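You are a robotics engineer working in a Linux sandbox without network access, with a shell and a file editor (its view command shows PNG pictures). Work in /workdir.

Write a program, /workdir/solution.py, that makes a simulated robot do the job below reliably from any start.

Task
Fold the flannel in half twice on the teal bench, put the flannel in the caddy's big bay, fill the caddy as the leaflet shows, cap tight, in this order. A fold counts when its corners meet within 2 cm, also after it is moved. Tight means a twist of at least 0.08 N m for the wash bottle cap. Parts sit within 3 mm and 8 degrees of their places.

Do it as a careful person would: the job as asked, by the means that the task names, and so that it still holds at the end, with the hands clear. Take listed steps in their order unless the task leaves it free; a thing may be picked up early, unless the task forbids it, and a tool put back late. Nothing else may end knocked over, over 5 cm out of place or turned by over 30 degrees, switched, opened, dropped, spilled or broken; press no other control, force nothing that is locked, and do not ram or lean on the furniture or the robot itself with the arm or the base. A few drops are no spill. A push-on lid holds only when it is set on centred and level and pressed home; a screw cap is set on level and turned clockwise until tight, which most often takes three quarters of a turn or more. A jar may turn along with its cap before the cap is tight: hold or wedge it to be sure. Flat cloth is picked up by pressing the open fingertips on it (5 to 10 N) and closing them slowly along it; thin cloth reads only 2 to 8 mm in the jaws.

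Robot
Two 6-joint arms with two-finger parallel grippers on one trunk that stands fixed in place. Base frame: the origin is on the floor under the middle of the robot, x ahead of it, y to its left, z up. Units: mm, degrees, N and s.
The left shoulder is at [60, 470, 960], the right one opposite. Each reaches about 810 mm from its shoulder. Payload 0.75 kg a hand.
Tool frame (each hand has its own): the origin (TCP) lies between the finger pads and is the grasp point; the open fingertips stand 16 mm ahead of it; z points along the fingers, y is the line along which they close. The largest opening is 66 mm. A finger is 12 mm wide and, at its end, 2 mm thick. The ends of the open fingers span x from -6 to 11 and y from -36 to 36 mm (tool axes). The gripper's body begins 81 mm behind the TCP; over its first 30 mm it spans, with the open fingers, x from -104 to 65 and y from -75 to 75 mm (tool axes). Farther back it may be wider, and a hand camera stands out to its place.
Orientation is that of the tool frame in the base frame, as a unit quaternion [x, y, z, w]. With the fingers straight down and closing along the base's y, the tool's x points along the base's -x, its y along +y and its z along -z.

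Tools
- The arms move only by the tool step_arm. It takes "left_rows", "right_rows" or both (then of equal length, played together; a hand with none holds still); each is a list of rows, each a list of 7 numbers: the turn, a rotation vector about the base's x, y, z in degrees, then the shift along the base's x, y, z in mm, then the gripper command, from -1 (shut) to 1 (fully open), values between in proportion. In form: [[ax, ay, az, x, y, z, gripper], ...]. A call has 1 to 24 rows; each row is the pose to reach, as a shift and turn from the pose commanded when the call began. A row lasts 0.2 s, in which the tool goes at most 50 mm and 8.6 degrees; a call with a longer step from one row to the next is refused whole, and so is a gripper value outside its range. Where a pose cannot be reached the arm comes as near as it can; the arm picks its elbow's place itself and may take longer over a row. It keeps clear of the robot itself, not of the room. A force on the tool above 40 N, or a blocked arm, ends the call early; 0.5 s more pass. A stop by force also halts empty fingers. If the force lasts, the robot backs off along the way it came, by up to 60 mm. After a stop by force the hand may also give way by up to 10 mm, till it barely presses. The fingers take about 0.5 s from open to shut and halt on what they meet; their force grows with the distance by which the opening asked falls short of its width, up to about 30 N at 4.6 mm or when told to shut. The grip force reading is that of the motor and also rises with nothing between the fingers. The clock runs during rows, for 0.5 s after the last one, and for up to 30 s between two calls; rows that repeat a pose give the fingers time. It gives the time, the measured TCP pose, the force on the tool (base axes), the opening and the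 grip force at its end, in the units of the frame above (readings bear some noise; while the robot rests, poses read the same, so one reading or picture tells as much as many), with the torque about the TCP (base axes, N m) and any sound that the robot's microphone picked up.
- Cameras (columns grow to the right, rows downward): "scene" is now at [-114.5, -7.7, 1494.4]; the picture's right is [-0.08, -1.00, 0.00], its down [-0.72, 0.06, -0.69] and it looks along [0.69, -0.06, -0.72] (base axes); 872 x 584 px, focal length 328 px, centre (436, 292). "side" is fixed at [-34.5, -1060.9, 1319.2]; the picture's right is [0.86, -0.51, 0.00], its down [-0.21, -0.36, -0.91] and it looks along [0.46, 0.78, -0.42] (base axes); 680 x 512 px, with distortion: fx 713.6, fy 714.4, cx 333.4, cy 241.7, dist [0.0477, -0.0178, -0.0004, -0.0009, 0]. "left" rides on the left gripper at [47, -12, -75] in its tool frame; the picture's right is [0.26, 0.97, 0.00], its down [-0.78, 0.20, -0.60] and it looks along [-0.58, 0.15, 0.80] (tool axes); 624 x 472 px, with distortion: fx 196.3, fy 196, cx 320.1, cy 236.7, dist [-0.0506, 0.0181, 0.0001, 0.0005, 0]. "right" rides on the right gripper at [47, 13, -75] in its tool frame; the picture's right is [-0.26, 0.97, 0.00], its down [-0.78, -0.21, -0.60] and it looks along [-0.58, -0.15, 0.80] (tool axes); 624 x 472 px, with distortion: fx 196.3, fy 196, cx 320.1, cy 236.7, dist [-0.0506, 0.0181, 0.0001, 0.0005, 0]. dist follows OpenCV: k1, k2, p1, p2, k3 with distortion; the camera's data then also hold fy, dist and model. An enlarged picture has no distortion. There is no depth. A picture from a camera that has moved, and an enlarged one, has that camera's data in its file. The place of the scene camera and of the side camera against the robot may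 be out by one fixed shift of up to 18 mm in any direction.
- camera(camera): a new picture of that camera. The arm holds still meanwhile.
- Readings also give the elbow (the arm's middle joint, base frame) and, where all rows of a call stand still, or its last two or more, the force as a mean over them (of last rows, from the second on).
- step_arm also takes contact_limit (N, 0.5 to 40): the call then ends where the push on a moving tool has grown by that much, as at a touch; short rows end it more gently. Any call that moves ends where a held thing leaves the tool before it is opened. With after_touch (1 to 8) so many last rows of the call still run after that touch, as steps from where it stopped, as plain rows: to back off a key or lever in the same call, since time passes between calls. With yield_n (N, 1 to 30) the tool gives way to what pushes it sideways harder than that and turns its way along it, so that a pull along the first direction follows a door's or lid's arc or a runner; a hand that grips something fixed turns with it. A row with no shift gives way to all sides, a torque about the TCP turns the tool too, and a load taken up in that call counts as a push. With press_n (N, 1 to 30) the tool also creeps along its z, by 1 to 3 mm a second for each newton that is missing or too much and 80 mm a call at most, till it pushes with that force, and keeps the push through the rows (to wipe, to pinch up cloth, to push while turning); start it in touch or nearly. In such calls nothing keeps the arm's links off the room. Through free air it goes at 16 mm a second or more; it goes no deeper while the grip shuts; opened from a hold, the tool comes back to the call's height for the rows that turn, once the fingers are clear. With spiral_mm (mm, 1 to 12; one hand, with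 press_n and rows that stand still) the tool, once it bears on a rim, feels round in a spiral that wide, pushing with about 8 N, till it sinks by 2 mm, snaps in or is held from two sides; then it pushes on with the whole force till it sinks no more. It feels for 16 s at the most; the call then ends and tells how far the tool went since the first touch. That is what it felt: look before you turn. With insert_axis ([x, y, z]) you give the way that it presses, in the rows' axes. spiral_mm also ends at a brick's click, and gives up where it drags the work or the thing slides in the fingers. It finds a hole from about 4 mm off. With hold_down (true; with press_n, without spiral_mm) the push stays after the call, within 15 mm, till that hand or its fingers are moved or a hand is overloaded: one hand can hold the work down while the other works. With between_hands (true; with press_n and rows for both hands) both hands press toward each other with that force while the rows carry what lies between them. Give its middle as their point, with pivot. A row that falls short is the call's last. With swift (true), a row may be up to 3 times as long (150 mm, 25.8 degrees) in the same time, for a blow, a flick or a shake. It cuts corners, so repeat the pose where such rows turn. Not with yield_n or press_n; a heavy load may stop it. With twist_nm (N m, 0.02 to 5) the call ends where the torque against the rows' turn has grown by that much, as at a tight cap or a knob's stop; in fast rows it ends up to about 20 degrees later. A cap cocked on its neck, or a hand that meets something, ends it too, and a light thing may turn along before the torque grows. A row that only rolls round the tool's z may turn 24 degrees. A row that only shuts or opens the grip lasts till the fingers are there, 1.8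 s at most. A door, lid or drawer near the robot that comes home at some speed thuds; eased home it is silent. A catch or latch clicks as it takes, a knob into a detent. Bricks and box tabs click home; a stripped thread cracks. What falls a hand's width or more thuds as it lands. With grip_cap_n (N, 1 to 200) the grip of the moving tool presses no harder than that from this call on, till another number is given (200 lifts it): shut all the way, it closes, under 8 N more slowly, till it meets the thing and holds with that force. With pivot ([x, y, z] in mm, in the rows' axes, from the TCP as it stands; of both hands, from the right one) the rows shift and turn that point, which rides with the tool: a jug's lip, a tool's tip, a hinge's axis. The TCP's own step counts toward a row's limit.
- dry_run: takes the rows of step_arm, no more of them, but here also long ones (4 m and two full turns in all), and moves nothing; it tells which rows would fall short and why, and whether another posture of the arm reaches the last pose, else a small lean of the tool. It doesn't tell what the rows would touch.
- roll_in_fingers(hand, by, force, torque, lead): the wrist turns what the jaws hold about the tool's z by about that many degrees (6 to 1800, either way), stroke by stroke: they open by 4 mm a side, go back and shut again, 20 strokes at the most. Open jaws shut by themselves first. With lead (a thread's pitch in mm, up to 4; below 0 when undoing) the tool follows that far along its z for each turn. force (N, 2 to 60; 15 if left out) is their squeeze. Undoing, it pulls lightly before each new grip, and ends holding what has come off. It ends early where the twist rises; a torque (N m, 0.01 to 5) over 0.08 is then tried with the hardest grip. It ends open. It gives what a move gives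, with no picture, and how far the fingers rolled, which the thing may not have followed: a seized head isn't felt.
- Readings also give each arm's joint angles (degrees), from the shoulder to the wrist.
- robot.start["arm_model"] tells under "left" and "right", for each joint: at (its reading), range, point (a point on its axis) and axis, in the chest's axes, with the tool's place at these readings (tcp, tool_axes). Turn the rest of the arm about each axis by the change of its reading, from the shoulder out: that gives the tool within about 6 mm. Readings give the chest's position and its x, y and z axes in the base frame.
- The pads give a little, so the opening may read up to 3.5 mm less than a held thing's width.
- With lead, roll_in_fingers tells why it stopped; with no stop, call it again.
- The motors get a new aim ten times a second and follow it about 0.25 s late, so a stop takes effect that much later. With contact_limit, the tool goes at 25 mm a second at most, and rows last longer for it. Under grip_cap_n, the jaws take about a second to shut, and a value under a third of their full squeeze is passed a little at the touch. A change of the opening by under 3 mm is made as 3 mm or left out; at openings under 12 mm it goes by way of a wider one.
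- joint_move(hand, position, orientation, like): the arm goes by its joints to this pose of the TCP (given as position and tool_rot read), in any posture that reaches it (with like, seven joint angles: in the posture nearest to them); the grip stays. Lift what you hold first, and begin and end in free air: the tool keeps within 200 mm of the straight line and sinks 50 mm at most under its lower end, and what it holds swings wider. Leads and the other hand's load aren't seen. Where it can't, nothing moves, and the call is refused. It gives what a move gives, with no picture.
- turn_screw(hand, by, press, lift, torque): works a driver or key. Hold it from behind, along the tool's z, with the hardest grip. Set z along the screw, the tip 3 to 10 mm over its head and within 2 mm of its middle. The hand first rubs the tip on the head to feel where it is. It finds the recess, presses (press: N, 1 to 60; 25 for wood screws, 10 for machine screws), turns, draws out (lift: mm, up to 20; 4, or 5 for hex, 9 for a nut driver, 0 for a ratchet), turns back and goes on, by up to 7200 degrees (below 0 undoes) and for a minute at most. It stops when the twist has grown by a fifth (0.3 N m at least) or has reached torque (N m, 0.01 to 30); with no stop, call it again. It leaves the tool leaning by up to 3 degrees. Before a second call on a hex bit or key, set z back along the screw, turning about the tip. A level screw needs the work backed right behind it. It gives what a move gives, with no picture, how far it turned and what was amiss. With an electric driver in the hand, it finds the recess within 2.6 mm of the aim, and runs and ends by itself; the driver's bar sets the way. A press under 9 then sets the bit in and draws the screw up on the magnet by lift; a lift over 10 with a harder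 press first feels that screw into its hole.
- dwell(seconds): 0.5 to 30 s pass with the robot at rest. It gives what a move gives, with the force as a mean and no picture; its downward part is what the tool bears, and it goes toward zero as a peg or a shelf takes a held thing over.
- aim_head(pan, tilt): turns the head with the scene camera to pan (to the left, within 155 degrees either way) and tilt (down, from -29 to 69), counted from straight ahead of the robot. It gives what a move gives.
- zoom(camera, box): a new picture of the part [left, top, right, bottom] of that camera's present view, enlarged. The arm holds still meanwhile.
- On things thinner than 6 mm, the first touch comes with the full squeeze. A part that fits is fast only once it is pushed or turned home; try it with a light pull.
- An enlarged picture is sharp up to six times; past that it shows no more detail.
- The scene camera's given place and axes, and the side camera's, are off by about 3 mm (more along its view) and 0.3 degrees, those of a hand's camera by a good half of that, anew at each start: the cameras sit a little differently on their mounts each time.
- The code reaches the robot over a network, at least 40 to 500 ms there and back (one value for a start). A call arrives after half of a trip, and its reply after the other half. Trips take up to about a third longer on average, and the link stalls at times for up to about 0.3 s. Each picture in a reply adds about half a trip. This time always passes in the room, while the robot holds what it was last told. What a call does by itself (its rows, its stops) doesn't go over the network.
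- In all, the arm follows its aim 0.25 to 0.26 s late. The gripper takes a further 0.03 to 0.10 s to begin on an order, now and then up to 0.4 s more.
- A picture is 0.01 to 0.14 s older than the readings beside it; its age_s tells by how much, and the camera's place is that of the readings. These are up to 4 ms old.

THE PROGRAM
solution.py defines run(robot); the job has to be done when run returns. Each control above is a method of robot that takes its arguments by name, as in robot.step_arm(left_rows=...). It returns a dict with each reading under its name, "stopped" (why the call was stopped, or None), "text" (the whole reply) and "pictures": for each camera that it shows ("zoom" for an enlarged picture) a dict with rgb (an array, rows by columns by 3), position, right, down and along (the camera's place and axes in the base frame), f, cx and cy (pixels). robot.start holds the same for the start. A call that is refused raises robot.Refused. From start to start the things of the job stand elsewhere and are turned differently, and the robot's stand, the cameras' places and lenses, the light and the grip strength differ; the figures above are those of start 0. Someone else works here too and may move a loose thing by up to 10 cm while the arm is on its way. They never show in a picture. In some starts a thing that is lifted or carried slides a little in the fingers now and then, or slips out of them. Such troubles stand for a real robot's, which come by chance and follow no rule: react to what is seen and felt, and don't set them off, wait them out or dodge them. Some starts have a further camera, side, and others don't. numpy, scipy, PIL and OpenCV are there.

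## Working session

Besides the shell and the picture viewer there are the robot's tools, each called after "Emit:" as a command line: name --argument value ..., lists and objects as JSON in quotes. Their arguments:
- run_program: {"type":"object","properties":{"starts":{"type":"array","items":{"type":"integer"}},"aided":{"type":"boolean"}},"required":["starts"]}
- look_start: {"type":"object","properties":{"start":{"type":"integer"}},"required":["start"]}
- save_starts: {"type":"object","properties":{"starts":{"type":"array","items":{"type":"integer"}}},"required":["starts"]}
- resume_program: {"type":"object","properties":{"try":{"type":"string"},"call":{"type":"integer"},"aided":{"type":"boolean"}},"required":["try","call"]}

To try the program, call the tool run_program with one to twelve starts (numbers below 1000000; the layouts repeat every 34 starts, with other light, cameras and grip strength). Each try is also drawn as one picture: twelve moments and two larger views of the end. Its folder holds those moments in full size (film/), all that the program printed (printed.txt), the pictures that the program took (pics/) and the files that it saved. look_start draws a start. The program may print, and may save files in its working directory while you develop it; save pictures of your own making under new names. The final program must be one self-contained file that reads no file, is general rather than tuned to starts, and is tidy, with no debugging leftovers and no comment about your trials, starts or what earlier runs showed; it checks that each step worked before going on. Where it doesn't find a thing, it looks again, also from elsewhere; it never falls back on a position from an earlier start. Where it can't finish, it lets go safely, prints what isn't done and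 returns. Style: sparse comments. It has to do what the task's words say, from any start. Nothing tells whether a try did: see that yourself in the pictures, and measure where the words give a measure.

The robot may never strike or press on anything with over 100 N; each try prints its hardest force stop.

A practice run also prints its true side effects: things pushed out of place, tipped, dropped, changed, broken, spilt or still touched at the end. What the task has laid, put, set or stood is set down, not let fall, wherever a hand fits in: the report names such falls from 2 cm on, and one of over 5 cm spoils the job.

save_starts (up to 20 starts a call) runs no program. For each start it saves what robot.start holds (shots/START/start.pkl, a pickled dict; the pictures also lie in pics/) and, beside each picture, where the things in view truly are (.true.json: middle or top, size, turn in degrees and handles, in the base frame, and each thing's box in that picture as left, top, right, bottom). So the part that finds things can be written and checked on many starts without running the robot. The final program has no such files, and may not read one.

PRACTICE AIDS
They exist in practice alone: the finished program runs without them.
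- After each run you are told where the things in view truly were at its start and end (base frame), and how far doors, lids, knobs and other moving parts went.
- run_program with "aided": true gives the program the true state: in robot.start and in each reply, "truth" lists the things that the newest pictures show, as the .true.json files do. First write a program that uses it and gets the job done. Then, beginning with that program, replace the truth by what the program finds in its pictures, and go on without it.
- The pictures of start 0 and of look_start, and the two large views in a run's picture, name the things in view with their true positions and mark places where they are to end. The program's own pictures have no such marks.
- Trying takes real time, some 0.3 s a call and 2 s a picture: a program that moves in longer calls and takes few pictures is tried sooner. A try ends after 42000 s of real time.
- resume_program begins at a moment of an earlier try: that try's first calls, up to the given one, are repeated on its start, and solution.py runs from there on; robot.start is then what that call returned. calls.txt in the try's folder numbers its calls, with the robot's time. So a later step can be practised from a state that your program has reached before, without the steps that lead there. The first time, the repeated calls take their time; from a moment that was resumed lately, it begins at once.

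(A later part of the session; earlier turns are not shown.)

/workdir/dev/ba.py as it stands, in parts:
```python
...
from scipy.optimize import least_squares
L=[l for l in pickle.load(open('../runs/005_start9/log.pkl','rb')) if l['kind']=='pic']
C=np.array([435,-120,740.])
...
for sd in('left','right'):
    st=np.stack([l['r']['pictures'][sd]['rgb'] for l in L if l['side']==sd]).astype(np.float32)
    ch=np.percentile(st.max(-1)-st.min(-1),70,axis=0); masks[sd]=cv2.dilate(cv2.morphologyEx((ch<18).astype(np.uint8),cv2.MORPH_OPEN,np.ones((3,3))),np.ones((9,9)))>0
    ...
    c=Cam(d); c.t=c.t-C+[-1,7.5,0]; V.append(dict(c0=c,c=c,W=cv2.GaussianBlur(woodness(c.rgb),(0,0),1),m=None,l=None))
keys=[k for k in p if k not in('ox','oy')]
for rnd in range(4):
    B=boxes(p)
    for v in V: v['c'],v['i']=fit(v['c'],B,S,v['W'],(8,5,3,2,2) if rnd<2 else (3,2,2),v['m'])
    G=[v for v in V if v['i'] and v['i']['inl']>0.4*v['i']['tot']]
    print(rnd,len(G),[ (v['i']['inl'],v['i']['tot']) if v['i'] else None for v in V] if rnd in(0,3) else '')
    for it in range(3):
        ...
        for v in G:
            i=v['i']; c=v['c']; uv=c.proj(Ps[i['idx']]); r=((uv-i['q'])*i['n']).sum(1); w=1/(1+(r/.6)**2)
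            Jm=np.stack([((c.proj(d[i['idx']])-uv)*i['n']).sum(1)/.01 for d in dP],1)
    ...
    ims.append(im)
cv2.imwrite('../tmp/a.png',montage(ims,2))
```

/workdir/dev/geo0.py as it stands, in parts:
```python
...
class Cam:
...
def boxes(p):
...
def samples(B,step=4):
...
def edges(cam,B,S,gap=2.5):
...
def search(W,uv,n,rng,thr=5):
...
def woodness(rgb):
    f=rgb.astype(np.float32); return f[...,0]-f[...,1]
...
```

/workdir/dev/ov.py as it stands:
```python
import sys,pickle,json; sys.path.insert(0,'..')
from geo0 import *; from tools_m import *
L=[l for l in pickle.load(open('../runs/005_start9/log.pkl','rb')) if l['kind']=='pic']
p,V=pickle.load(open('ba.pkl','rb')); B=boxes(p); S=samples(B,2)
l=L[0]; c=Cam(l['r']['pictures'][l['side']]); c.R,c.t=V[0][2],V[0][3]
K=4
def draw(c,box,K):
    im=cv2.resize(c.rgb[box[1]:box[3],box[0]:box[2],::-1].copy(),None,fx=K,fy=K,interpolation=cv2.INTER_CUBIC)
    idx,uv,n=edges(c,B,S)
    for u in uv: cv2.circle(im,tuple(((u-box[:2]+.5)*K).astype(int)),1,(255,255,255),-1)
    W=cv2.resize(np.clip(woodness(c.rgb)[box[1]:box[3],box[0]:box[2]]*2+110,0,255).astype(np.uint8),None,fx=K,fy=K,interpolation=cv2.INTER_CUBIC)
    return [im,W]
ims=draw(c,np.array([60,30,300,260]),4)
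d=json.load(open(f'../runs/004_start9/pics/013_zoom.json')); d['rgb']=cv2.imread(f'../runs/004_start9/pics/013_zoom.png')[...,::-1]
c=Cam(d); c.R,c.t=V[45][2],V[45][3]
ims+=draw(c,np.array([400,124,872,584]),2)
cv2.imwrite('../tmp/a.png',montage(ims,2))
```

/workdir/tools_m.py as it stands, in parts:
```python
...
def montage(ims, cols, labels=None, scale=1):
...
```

View /workdir/tmp/a.png

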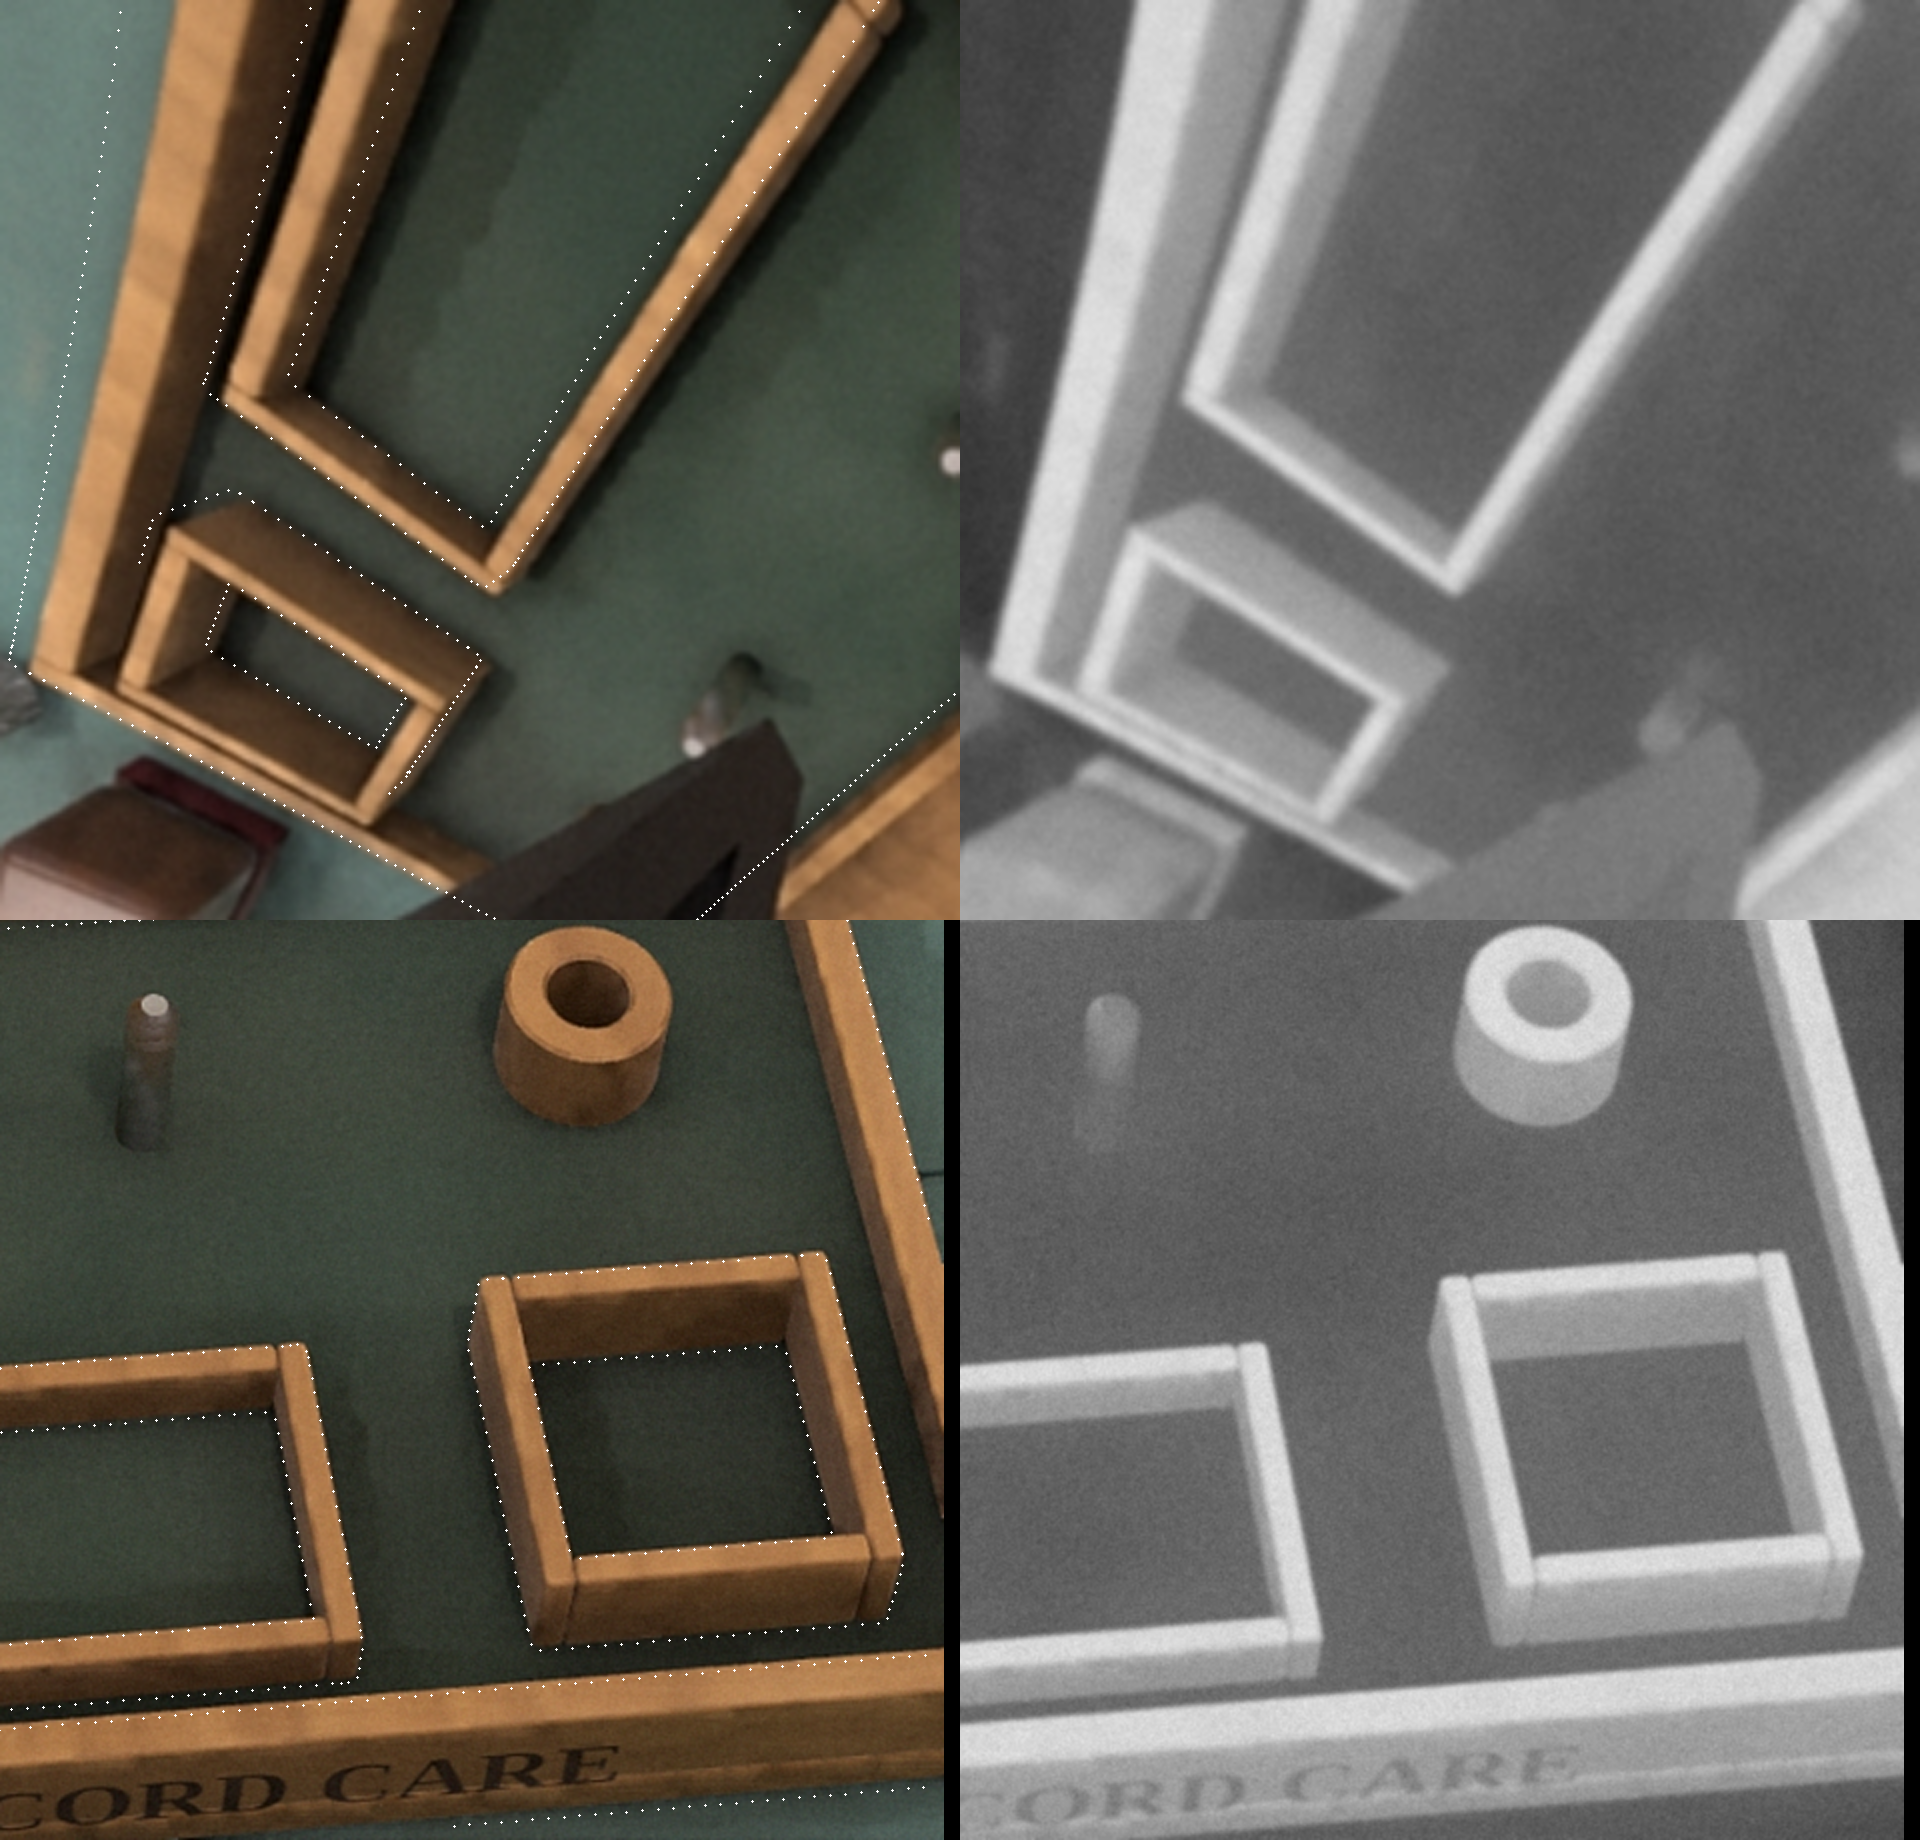

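```bash
cd /workdir/dev && sed -i "s/^P0=.*/P0=dict(H=28,div0=-32,div1=-26,divH=22,lx=-126,ly=36,la=22,lb=55,lw=4,lH=18,sx=-123,sy=-65,sa=23,sw=4,sH=24,F=8.5,wx=158,wy=96,ox=165,oy=103)/" geo0.py && sed -i "s/if k not in('ox','oy')/if k not in('ox','oy','F','div1')/; s/for rnd in range(4)/for rnd in range(6)/; s/ if rnd in(0,3) else ''/ if 0 else ''/" ba.py && python3 ba.py && python3 ov.py
```

```text
0 33 
{'H': 26.01, 'div0': -32.4, 'div1': -26.0, 'divH': 24.16, 'lx': -126.04, 'ly': 35.86, 'la': 21.99, 'lb': 54.95, 'lw': 3.99, 'lH': 18.09, 'sx': -123.06, 'sy': -64.98, 'sa': 22.85, 'sw': 3.86, 'sH': 24.23, 'F': 8.5, 'wx': 157.35, 'wy': 96.36, 'ox': 165.0, 'oy': 103.0}
1 31 
{'H': 24.57, 'div0': -32.64, 'div1': -26.0, 'divH': 22.3, 'lx': -126.19, 'ly': 35.83, 'la': 21.95, 'lb': 54.93, 'lw': 3.92, 'lH': 18.22, 'sx': -123.16, 'sy': -65.02, 'sa': 22.78, 'sw': 3.81, 'sH': 24.3, 'F': 8.5, 'wx': 157.05, 'wy': 96.5, 'ox': 165.0, 'oy': 103.0}
2 38 
{'H': 23.22, 'div0': -31.94, 'div1': -26.0, 'divH': 24.7, 'lx': -126.59, 'ly': 35.81, 'la': 21.93, 'lb': 54.92, 'lw': 3.93, 'lH': 18.15, 'sx': -123.58, 'sy': -64.95, 'sa': 22.73, 'sw': 3.82, 'sH': 24.24, 'F': 8.5, 'wx': 157.09, 'wy': 96.5, 'ox': 165.0, 'oy': 103.0}
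3 38 
{'H': 22.11, 'div0': -31.6, 'div1': -26.0, 'divH': 25.49, 'lx': -127.38, 'ly': 35.76, 'la': 21.91, 'lb': 54.9, 'lw': 3.92, 'lH': 18.15, 'sx': -124.34, 'sy': -64.91, 'sa': 22.71, 'sw': 3.85, 'sH': 24.22, 'F': 8.5, 'wx': 157.5, 'wy': 96.49, 'ox': 165.0, 'oy': 103.0}
4 42 
{'H': 21.38, 'div0': -31.46, 'div1': -26.0, 'divH': 24.95, 'lx': -127.63, 'ly': 35.72, 'la': 21.89, 'lb': 54.93, 'lw': 3.93, 'lH': 18.11, 'sx': -124.64, 'sy': -64.88, 'sa': 22.65, 'sw': 3.81, 'sH': 24.27, 'F': 8.5, 'wx': 157.53, 'wy': 96.48, 'ox': 165.0, 'oy': 103.0}
5 44 
{'H': 20.71, 'div0': -31.34, 'div1': -26.0, 'divH': 24.43, 'lx': -127.88, 'ly': 35.72, 'la': 21.86, 'lb': 54.92, 'lw': 3.92, 'lH': 18.13, 'sx': -124.92, 'sy': -64.81, 'sa': 22.59, 'sw': 3.78, 'sH': 24.35, 'F': 8.5, 'wx': 157.54, 'wy': 96.41, 'ox': 165.0, 'oy': 103.0}
[-0.5  6.4 -8.6] [-1.88 -2.25  1.18] 182 384 0.13
[-0.4  8.6 -6.8] [-2.3  -2.2   0.74] 265 480 0.11
[  0.4  -3.  -11. ] [-0.33 -2.14  1.3 ] 154 253 0.11
[ 1.1  1.4 -4. ] [-1.27 -0.82  2.49] 114 265 0.11
[ 0.3  9.7 -5.4] [-2.35 -2.06  0.6 ] 226 366 0.06
[ -0.8   9.5 -12.9] [-3.08 -2.09  1.16] 252 407 0.12
[ 0.1  6.2 -8.2] [-1.79 -2.2   1.15] 159 347 0.12
[-0.5  4.2 -5.4] [-1.48 -1.96  1.26] 273 444 0.08
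[ 2.5  4.2 -5.7] [-1.73 -1.77  1.13] 224 341 0.08
[ 1.1  5.9 -1.7] [-1.3  -1.28  2.07] 149 182 0.08
[-1.5  6.6 -5.6] [-1.92 -1.83  0.32] 176 185 0.05
[-1.   8.7 -7. ] [-2.56 -2.05  0.58] 211 302 0.07
[ 0.6  7.6 -9.5] [-2.48 -2.15  0.71] 89 233 0.17
[ 0.8 -0.6 -9.7] [-0.25 -1.08  2.02] 182 405 0.11
[-2.4  4.8 -3.8] [-1.74 -1.69  1.13] 158 213 0.06
[-0.1  6.5 -7. ] [-1.37 -2.02  1.73] 222 470 0.1
[ 5.4  4.6 -1.1] [-2.19  0.22  1.51] 113 118 0.05
[ 0.  -0.3 -6.2] [ 0.14 -1.62  1.83] 264 496 0.11
[-2.6  4.6 -3.3] [-1.65 -1.65  1.35] 138 200 0.05
[ 0.1  5.6 -5.9] [-0.86 -2.63  1.11] 232 521 0.14
[-1.9  5.  -5.3] [-1.67 -1.73  1.34] 156 162 0.05
[ 0.7  1.6 -7.7] [-0.22 -1.79  2.07] 155 338 0.11
[-0.2  0.2 -0.3] [-3.61  0.58 -1.08] 200 366 0.12
[-10.5  -1.7  -1.6] [-2.17  1.69 -1.1 ] 187 252 0.11
[-1.2  0.8 -1.3] [-3.65  0.7  -1.28] 183 322 0.12
[-8.6 -5.6 -5.3] [-2.94 -0.02 -0.26] 132 234 0.12
[-6.  -3.7 -1.4] [-2.98 -0.14 -0.4 ] 166 343 0.14
[-4.9  0.5  4.2] [-2.36 -0.13 -0.71] 126 147 0.1
[3.4 1.9 9.4] [-2.79  3.66 -0.42] 136 304 0.12
[-3.2  1.4  4.6] [-3.28  0.85 -1.36] 327 582 0.12
[-8.4 -4.3 -3.1] [-3.3  -0.34  0.25] 177 256 0.12
[ 4.6 -1.5  8.1] [-2.33  1.65  0.49] 118 376 0.13
[ 0.6 -1.7  1.3] [-3.39  1.9  -1.02] 153 202 0.12
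[-5.6  0.2  1.4] [-2.19  1.62 -1.92] 289 500 0.11
[0.2 0.6 0. ] [-3.61  0.84 -1.34] 158 300 0.11
[-4.  -1.  -0.4] [-3.69 -0.7  -0.28] 233 489 0.17
[-2.4  2.1 -6.6] [-4.5   0.21 -1.06] 233 491 0.16
[-1.8  0.1  1.1] [-2.9   1.05 -1.27] 177 326 0.1
[-4.1  2.9 -1. ] [-4.62  0.22 -1.26] 229 375 0.13
[-3.4  0.6  1.2] [-3.23  0.05 -0.88] 315 598 0.15
[ -0.1 -24.7   6. ] [ 5.46  1.34 -0.87] 64 123 0.15
[-10.4  -8.4  -6.7] [-1.34 -1.94 -0.75] 111 193 0.14
[-2.6 -1.6 -0.3] [-3.09  0.08 -1.  ] 167 310 0.12
[-1.7  0.5  2.8] [-3.27 -0.49 -0.45] 126 207 0.11
[ 2.8 -3.  -8.3] [ 0.21  0.01 -0.04] 324 528 0.08
[ 0.8 -4.1 -8.6] [ 0.28 -0.13 -0.01] 186 461 0.1
```

```bash
cd /workdir/dev && cat > ov.py <<'E'
import sys,pickle,json; sys.path.insert(0,'..')
from geo0 import *; from tools_m import *
L=[l for l in pickle.load(open('../runs/005_start9/log.pkl','rb')) if l['kind']=='pic']
p,V=pickle.load(open('ba.pkl','rb')); B=boxes(p); S=samples(B,2)
def draw(c,box,K):
    im=cv2.resize(c.rgb[box[1]:box[3],box[0]:box[2],::-1].copy(),None,fx=K,fy=K,interpolation=cv2.INTER_CUBIC)
    idx,uv,n=edges(c,B,S)
    for u in uv: cv2.circle(im,tuple(((u-box[:2]+.5)*K).astype(int)),1,(255,255,255),-1)
    return [im]
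l=L[1]; c=Cam(l['r']['pictures'][l['side']]); c.R,c.t=V[1][2],V[1][3]
ims=draw(c,np.array([230,30,550,390]),3)
d=json.load(open(f'../runs/004_start9/pics/012_zoom.json')); d['rgb']=cv2.imread(f'../runs/004_start9/pics/012_zoom.png')[...,::-1]
c=Cam(d); c.R,c.t=V[44][2],V[44][3]
ims+=draw(c,np.array([200,0,760,584]),2)
cv2.imwrite('../tmp/a.png',montage(ims,2,scale=0.85))
E
python3 ov.py
```

```text
(no output)
```

View /workdir/tmp/a.png

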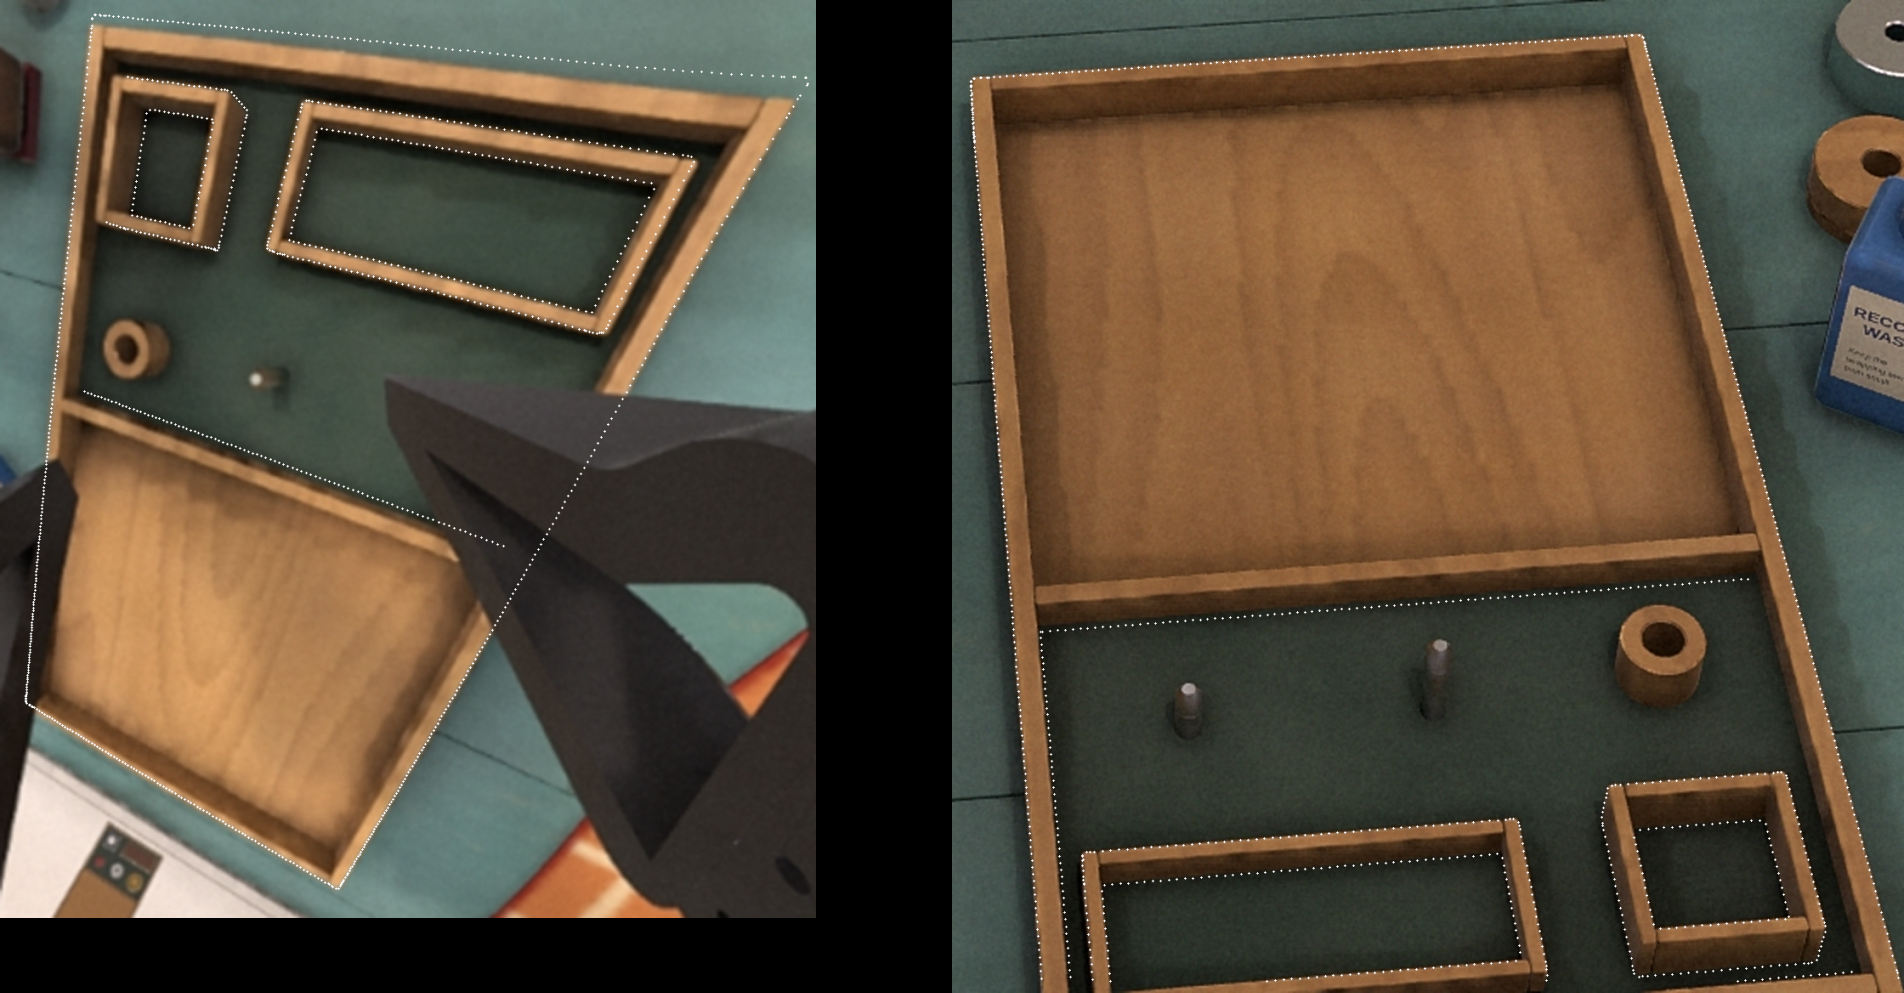

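```bash
cd /workdir/dev && sed -i "s/^P0=.*/P0=dict(H=24,div0=-33,div1=-27,divH=24,lx=-132,ly=36,la=22,lb=55,lw=4,lH=18,sx=-129,sy=-65,sa=22.7,sw=4,sH=24,F=8.5,wx=159,wy=97,ox=165,oy=103)/" geo0.py && python3 ba.py && python3 ov.py
```

```text
0 39 
{'H': 23.03, 'div0': -32.76, 'div1': -27.0, 'divH': 22.58, 'lx': -131.75, 'ly': 35.88, 'la': 21.98, 'lb': 55.05, 'lw': 3.97, 'lH': 18.13, 'sx': -128.77, 'sy': -65.0, 'sa': 22.66, 'sw': 3.8, 'sH': 24.33, 'F': 8.5, 'wx': 158.97, 'wy': 96.91, 'ox': 165.0, 'oy': 103.0}
1 41 
{'H': 22.21, 'div0': -32.51, 'div1': -27.0, 'divH': 22.18, 'lx': -131.46, 'ly': 35.81, 'la': 21.98, 'lb': 55.02, 'lw': 3.97, 'lH': 18.16, 'sx': -128.46, 'sy': -64.95, 'sa': 22.63, 'sw': 3.77, 'sH': 24.39, 'F': 8.5, 'wx': 159.01, 'wy': 96.84, 'ox': 165.0, 'oy': 103.0}
2 43 
{'H': 21.61, 'div0': -32.29, 'div1': -27.0, 'divH': 22.44, 'lx': -131.23, 'ly': 35.76, 'la': 21.95, 'lb': 55.03, 'lw': 3.94, 'lH': 18.3, 'sx': -128.21, 'sy': -64.92, 'sa': 22.6, 'sw': 3.7, 'sH': 24.51, 'F': 8.5, 'wx': 158.99, 'wy': 96.77, 'ox': 165.0, 'oy': 103.0}
3 44 
{'H': 20.87, 'div0': -32.18, 'div1': -27.0, 'divH': 22.0, 'lx': -130.99, 'ly': 35.74, 'la': 21.91, 'lb': 54.99, 'lw': 3.92, 'lH': 18.38, 'sx': -127.94, 'sy': -64.83, 'sa': 22.56, 'sw': 3.67, 'sH': 24.53, 'F': 8.5, 'wx': 158.99, 'wy': 96.62, 'ox': 165.0, 'oy': 103.0}
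4 46 
{'H': 20.02, 'div0': -32.17, 'div1': -27.0, 'divH': 21.3, 'lx': -130.75, 'ly': 35.76, 'la': 21.84, 'lb': 54.91, 'lw': 3.9, 'lH': 18.41, 'sx': -127.71, 'sy': -64.65, 'sa': 22.52, 'sw': 3.66, 'sH': 24.54, 'F': 8.5, 'wx': 158.99, 'wy': 96.45, 'ox': 165.0, 'oy': 103.0}
5 45 
{'H': 19.29, 'div0': -32.19, 'div1': -27.0, 'divH': 19.71, 'lx': -130.55, 'ly': 35.79, 'la': 21.79, 'lb': 54.85, 'lw': 3.9, 'lH': 18.4, 'sx': -127.52, 'sy': -64.48, 'sa': 22.5, 'sw': 3.71, 'sH': 24.49, 'F': 8.5, 'wx': 158.94, 'wy': 96.31, 'ox': 165.0, 'oy': 103.0}
[-3.5  5.3 -7.7] [-1.47 -2.21  1.18] 208 370 0.16
[-4.3  5.3 -6.6] [-1.48 -2.41  0.67] 352 479 0.08
[ -5.8  -0.3 -11.4] [-0.95 -2.79  1.33] 187 256 0.08
[-2.7  2.4 -4.1] [-1.65 -0.94  2.47] 125 269 0.07
[-3.2  7.  -6.1] [-1.78 -2.13  0.59] 291 370 0.09
[ -4.9   5.5 -10.6] [-1.86 -2.41  1.2 ] 309 419 0.13
[-2.6  6.3 -8. ] [-1.86 -1.96  1.22] 190 349 0.15
[-5.   3.9 -8.3] [-1.48 -2.52  1.26] 271 438 0.15
[-1.3  5.  -7.2] [-1.93 -1.86  1.16] 250 350 0.08
[-0.7  6.5 -3.9] [-1.34 -1.65  1.98] 153 179 0.07
[-2.3  5.6 -6.6] [-1.69 -1.89  0.31] 180 185 0.06
[-2.1  6.5 -7.6] [-2.07 -2.18  0.64] 248 287 0.08
[-3.1  6.  -7.7] [-1.86 -2.14  0.95] 159 238 0.12
[-4.4  1.5 -8.8] [-1.1  -1.33  1.89] 229 363 0.11
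[-2.8  5.  -5. ] [-1.8  -1.73  1.12] 157 210 0.05
[-3.6  5.8 -6.7] [-0.84 -2.19  1.87] 239 463 0.1
[ 4.8  4.6 -1.9] [-2.18  0.22  1.5 ] 114 114 0.05
[-3.2  2.1 -6.5] [-0.55 -1.8   1.86] 295 496 0.09
[-3.   4.7 -4.6] [-1.7  -1.69  1.35] 140 196 0.06
[-3.6  4.  -6.3] [-0.45 -2.82  1.35] 269 548 0.15
[-2.8  4.9 -6.7] [-1.64 -1.85  1.37] 153 162 0.08
[-3.2  3.  -6.8] [-0.86 -1.68  2.14] 218 332 0.15
[-3.8 -0.4  0.6] [-3.2   0.5  -1.08] 212 368 0.15
[-9.7 -1.8 -2.8] [-2.13  1.73 -1.19] 173 241 0.12
[-5.7 -0.4 -1.3] [-3.28  0.37 -1.12] 210 316 0.16
[-6.  -0.6 -2.3] [-3.54  0.98 -1.07] 153 241 0.14
[-7.  -2.9 -1.3] [-3.11  0.05 -0.53] 194 344 0.12
[-6.  -0.5  2.6] [-2.27 -0.3  -0.59] 117 146 0.09
[-3.4 -0.5 -4.3] [-4.27  0.88 -0.79] 137 300 0.11
[-6.6 -0.3  3.2] [-2.94  0.62 -1.28] 320 579 0.13
[-7.5 -4.3 -3.7] [-3.17 -0.24 -0.01] 173 253 0.18
[-3.1  1.4  0.8] [-4.   -0.51  0.04] 221 423 0.18
[-7.3  0.3  1.4] [-4.02  0.37 -1.18] 143 203 0.14
[-8.8  0.1  0.8] [-2.27  1.54 -1.91] 313 505 0.12
[-4.7 -0.  -1. ] [-3.41  0.46 -1.13] 218 320 0.13
[-8.4  2.5 -2.9] [-4.46 -1.08 -0.38] 287 479 0.18
[-5.3  0.1 -4.1] [-3.68  0.28 -1.02] 302 511 0.14
[ 9.4  0.7 -2.1] [-3.46  1.69 -1.47] 128 328 0.12
[ 3.4 -2.4 -0.4] [-2.82  3.83 -1.01] 202 362 0.11
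[-6.3 -0.2  1. ] [-3.05 -0.01 -0.78] 369 589 0.15
[ -8.6 -24.9   5.2] [ 5.55 -0.71 -0.91] 67 128 0.12
[-7.8 -1.6 -2.1] [-3.17 -0.4  -1.16] 116 210 0.12
[-6.3 -0.4 -0.1] [-3.36  0.01 -1.19] 165 319 0.1
[-2.4 -1.1  3. ] [-2.93 -0.48 -0.45] 109 190 0.08
[  1.4  -4.  -10.3] [ 0.26 -0.07 -0.01] 262 512 0.08
[-1.2 -5.4 -9.7] [ 0.34 -0.11  0.05] 222 414 0.07
```

```bash
cd /workdir/dev && sed -i "s/if k not in('ox','oy','F','div1')/if k not in('F','div1','lb')/; s/w=1\/(1+(r\/.6)\*\*2)/w=1\/(1+(r\/(3 if rnd<4 else .6))**2)/; s/(8,5,3,2,2) if rnd<2 else (3,2,2)/(8,5) if rnd<4 else (3,2,2)/; s/range(6)/range(8)/; s/>0.4\*v/>0.2*v/" ba.py && python3 ba.py | head -40 && python3 ov.py
```

```text
0 46 
{'H': 20.1, 'div0': -31.93, 'div1': -27.0, 'divH': 24.49, 'lx': -130.83, 'ly': 35.84, 'la': 21.84, 'lb': 55.0, 'lw': 3.82, 'lH': 18.2, 'sx': -127.69, 'sy': -64.83, 'sa': 22.54, 'sw': 3.71, 'sH': 24.43, 'F': 8.5, 'wx': 159.1, 'wy': 97.04, 'ox': 164.9, 'oy': 103.27}
1 46 
{'H': 18.92, 'div0': -32.0, 'div1': -27.0, 'divH': 22.81, 'lx': -130.91, 'ly': 35.96, 'la': 21.78, 'lb': 55.0, 'lw': 3.71, 'lH': 18.58, 'sx': -127.73, 'sy': -64.66, 'sa': 22.55, 'sw': 3.72, 'sH': 24.56, 'F': 8.5, 'wx': 159.64, 'wy': 97.13, 'ox': 165.62, 'oy': 103.6}
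2 46 
{'H': 18.43, 'div0': -32.05, 'div1': -27.0, 'divH': 21.42, 'lx': -130.88, 'ly': 36.08, 'la': 21.76, 'lb': 55.0, 'lw': 3.68, 'lH': 18.67, 'sx': -127.75, 'sy': -64.62, 'sa': 22.57, 'sw': 3.72, 'sH': 24.61, 'F': 8.5, 'wx': 159.87, 'wy': 97.26, 'ox': 165.96, 'oy': 103.74}
3 46 
{'H': 18.19, 'div0': -32.14, 'div1': -27.0, 'divH': 20.29, 'lx': -130.86, 'ly': 36.11, 'la': 21.77, 'lb': 55.0, 'lw': 3.67, 'lH': 18.6, 'sx': -127.77, 'sy': -64.64, 'sa': 22.56, 'sw': 3.7, 'sH': 24.52, 'F': 8.5, 'wx': 159.92, 'wy': 97.31, 'ox': 166.06, 'oy': 103.78}
4 46 
{'H': 17.95, 'div0': -32.23, 'div1': -27.0, 'divH': 19.84, 'lx': -130.75, 'ly': 36.12, 'la': 21.78, 'lb': 55.0, 'lw': 3.77, 'lH': 18.43, 'sx': -127.69, 'sy': -64.54, 'sa': 22.58, 'sw': 3.79, 'sH': 24.36, 'F': 8.5, 'wx': 159.75, 'wy': 97.15, 'ox': 165.93, 'oy': 103.71}
5 46 
{'H': 17.85, 'div0': -32.28, 'div1': -27.0, 'divH': 19.58, 'lx': -130.72, 'ly': 36.16, 'la': 21.8, 'lb': 55.0, 'lw': 3.82, 'lH': 18.37, 'sx': -127.66, 'sy': -64.5, 'sa': 22.61, 'sw': 3.85, 'sH': 24.29, 'F': 8.5, 'wx': 159.7, 'wy': 97.08, 'ox': 165.91, 'oy': 103.7}
6 46 
{'H': 17.81, 'div0': -32.3, 'div1': -27.0, 'divH': 19.44, 'lx': -130.66, 'ly': 36.16, 'la': 21.8, 'lb': 55.0, 'lw': 3.86, 'lH': 18.32, 'sx': -127.6, 'sy': -64.47, 'sa': 22.63, 'sw': 3.91, 'sH': 24.21, 'F': 8.5, 'wx': 159.61, 'wy': 97.01, 'ox': 165.83, 'oy': 103.66}
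7 46 
{'H': 17.81, 'div0': -32.3, 'div1': -27.0, 'divH': 19.45, 'lx': -130.62, 'ly': 36.17, 'la': 21.81, 'lb': 55.0, 'lw': 3.88, 'lH': 18.32, 'sx': -127.55, 'sy': -64.46, 'sa': 22.62, 'sw': 3.91, 'sH': 24.22, 'F': 8.5, 'wx': 159.55, 'wy': 96.97, 'ox': 165.78, 'oy': 103.64}
[-2.8  5.4 -7.9] [-1.31 -1.91  1.28] 282 379 0.07
[-3.8  5.5 -7.4] [-1.45 -2.23  0.7 ] 343 478 0.1
[-2.4  2.  -9.3] [-1.56 -1.99  1.29] 191 262 0.09
[-3.1  4.6 -8. ] [-1.54 -1.28  1.92] 186 269 0.11
[-2.7  6.  -6.3] [-1.53 -2.    0.56] 283 370 0.09
[-3.7  5.2 -9.8] [-1.63 -2.05  1.23] 336 420 0.08
[-2.7  6.  -8.2] [-1.52 -1.96  1.28] 252 350 0.08
[-3.8  4.8 -7.6] [-1.61 -2.16  1.18] 318 442 0.11
[-1.4  4.6 -7.9] [-1.84 -1.81  1.13] 244 341 0.1
[-1.7  6.2 -7.4] [-1.23 -2.05  1.99] 135 178 0.09
[-2.3  6.5 -7.6] [-1.84 -1.87  0.32] 180 186 0.05
[-1.8  5.6 -8.1] [-1.81 -2.08  0.63] 255 289 0.07
[-2.6  5.8 -7.9] [-1.53 -1.94  0.86] 187 238 0.08
[-4.   2.9 -7.8] [-1.8  -1.14  1.87] 318 387 0.08
[-2.9  4.7 -6.4] [-1.77 -1.76  1.08] 174 210 0.06
[-3.   5.2 -6.6] [-0.58 -1.99  1.94] 321 466 0.09
[ 6.8  4.1 -1.3] [-2.21  0.79  1.49] 116 116 0.05
[-2.7  3.6 -6.1] [-1.03 -1.64  1.8 ] 371 492 0.08
[-3.1  4.3 -6.1] [-1.67 -1.74  1.34] 162 194 0.06
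[-2.3  5.2 -6.4] [-0.59 -2.43  1.3 ] 418 588 0.1
[-2.6  5.  -8. ] [-1.66 -1.77  1.34] 155 162 0.06
[-2.5  3.5 -6.5] [-1.18 -1.33  2.03] 276 342 0.07
[-3.5  1.3 -0.4] [-3.21  0.6  -1.17] 194 364 0.1
[-8.5 -2.7 -2.5] [-1.93  2.   -1.17] 156 241 0.14
```

```bash
cd /workdir/dev && cat > ov.py <<'E'
import sys,pickle,json; sys.path.insert(0,'..')
from geo0 import *; from tools_m import *
L=[l for l in pickle.load(open('../runs/005_start9/log.pkl','rb')) if l['kind']=='pic']
p,V=pickle.load(open('ba.pkl','rb')); B=boxes(p); S=samples(B,2)
def draw(c,box,K):
    im=cv2.resize(c.rgb[box[1]:box[3],box[0]:box[2],::-1].copy(),None,fx=K,fy=K,interpolation=cv2.INTER_CUBIC)
    idx,uv,n=edges(c,B,S); off,ok,st=search(woodness(c.rgb),uv,n,3)
    for u,o,k in zip(uv,off,ok): cv2.circle(im,tuple(((u-box[:2]+.5)*K).astype(int)),1,(255,255,255) if k and abs(o)<.7 else (0,0,0) if not k else (0,0,255) if o>0 else (255,0,0),-1)
    return [im]
ims=[]
for k,b in((0,[60,0,420,330]),(29,[60,0,420,330])):
    l=L[k]; c=Cam(l['r']['pictures'][l['side']]); c.R,c.t=V[k][2],V[k][3]
    ims+=draw(c,np.array(b),3)
cv2.imwrite('../tmp/a.png',montage(ims,2,scale=0.9))
E
python3 ov.py
```

```text
(no output)
```

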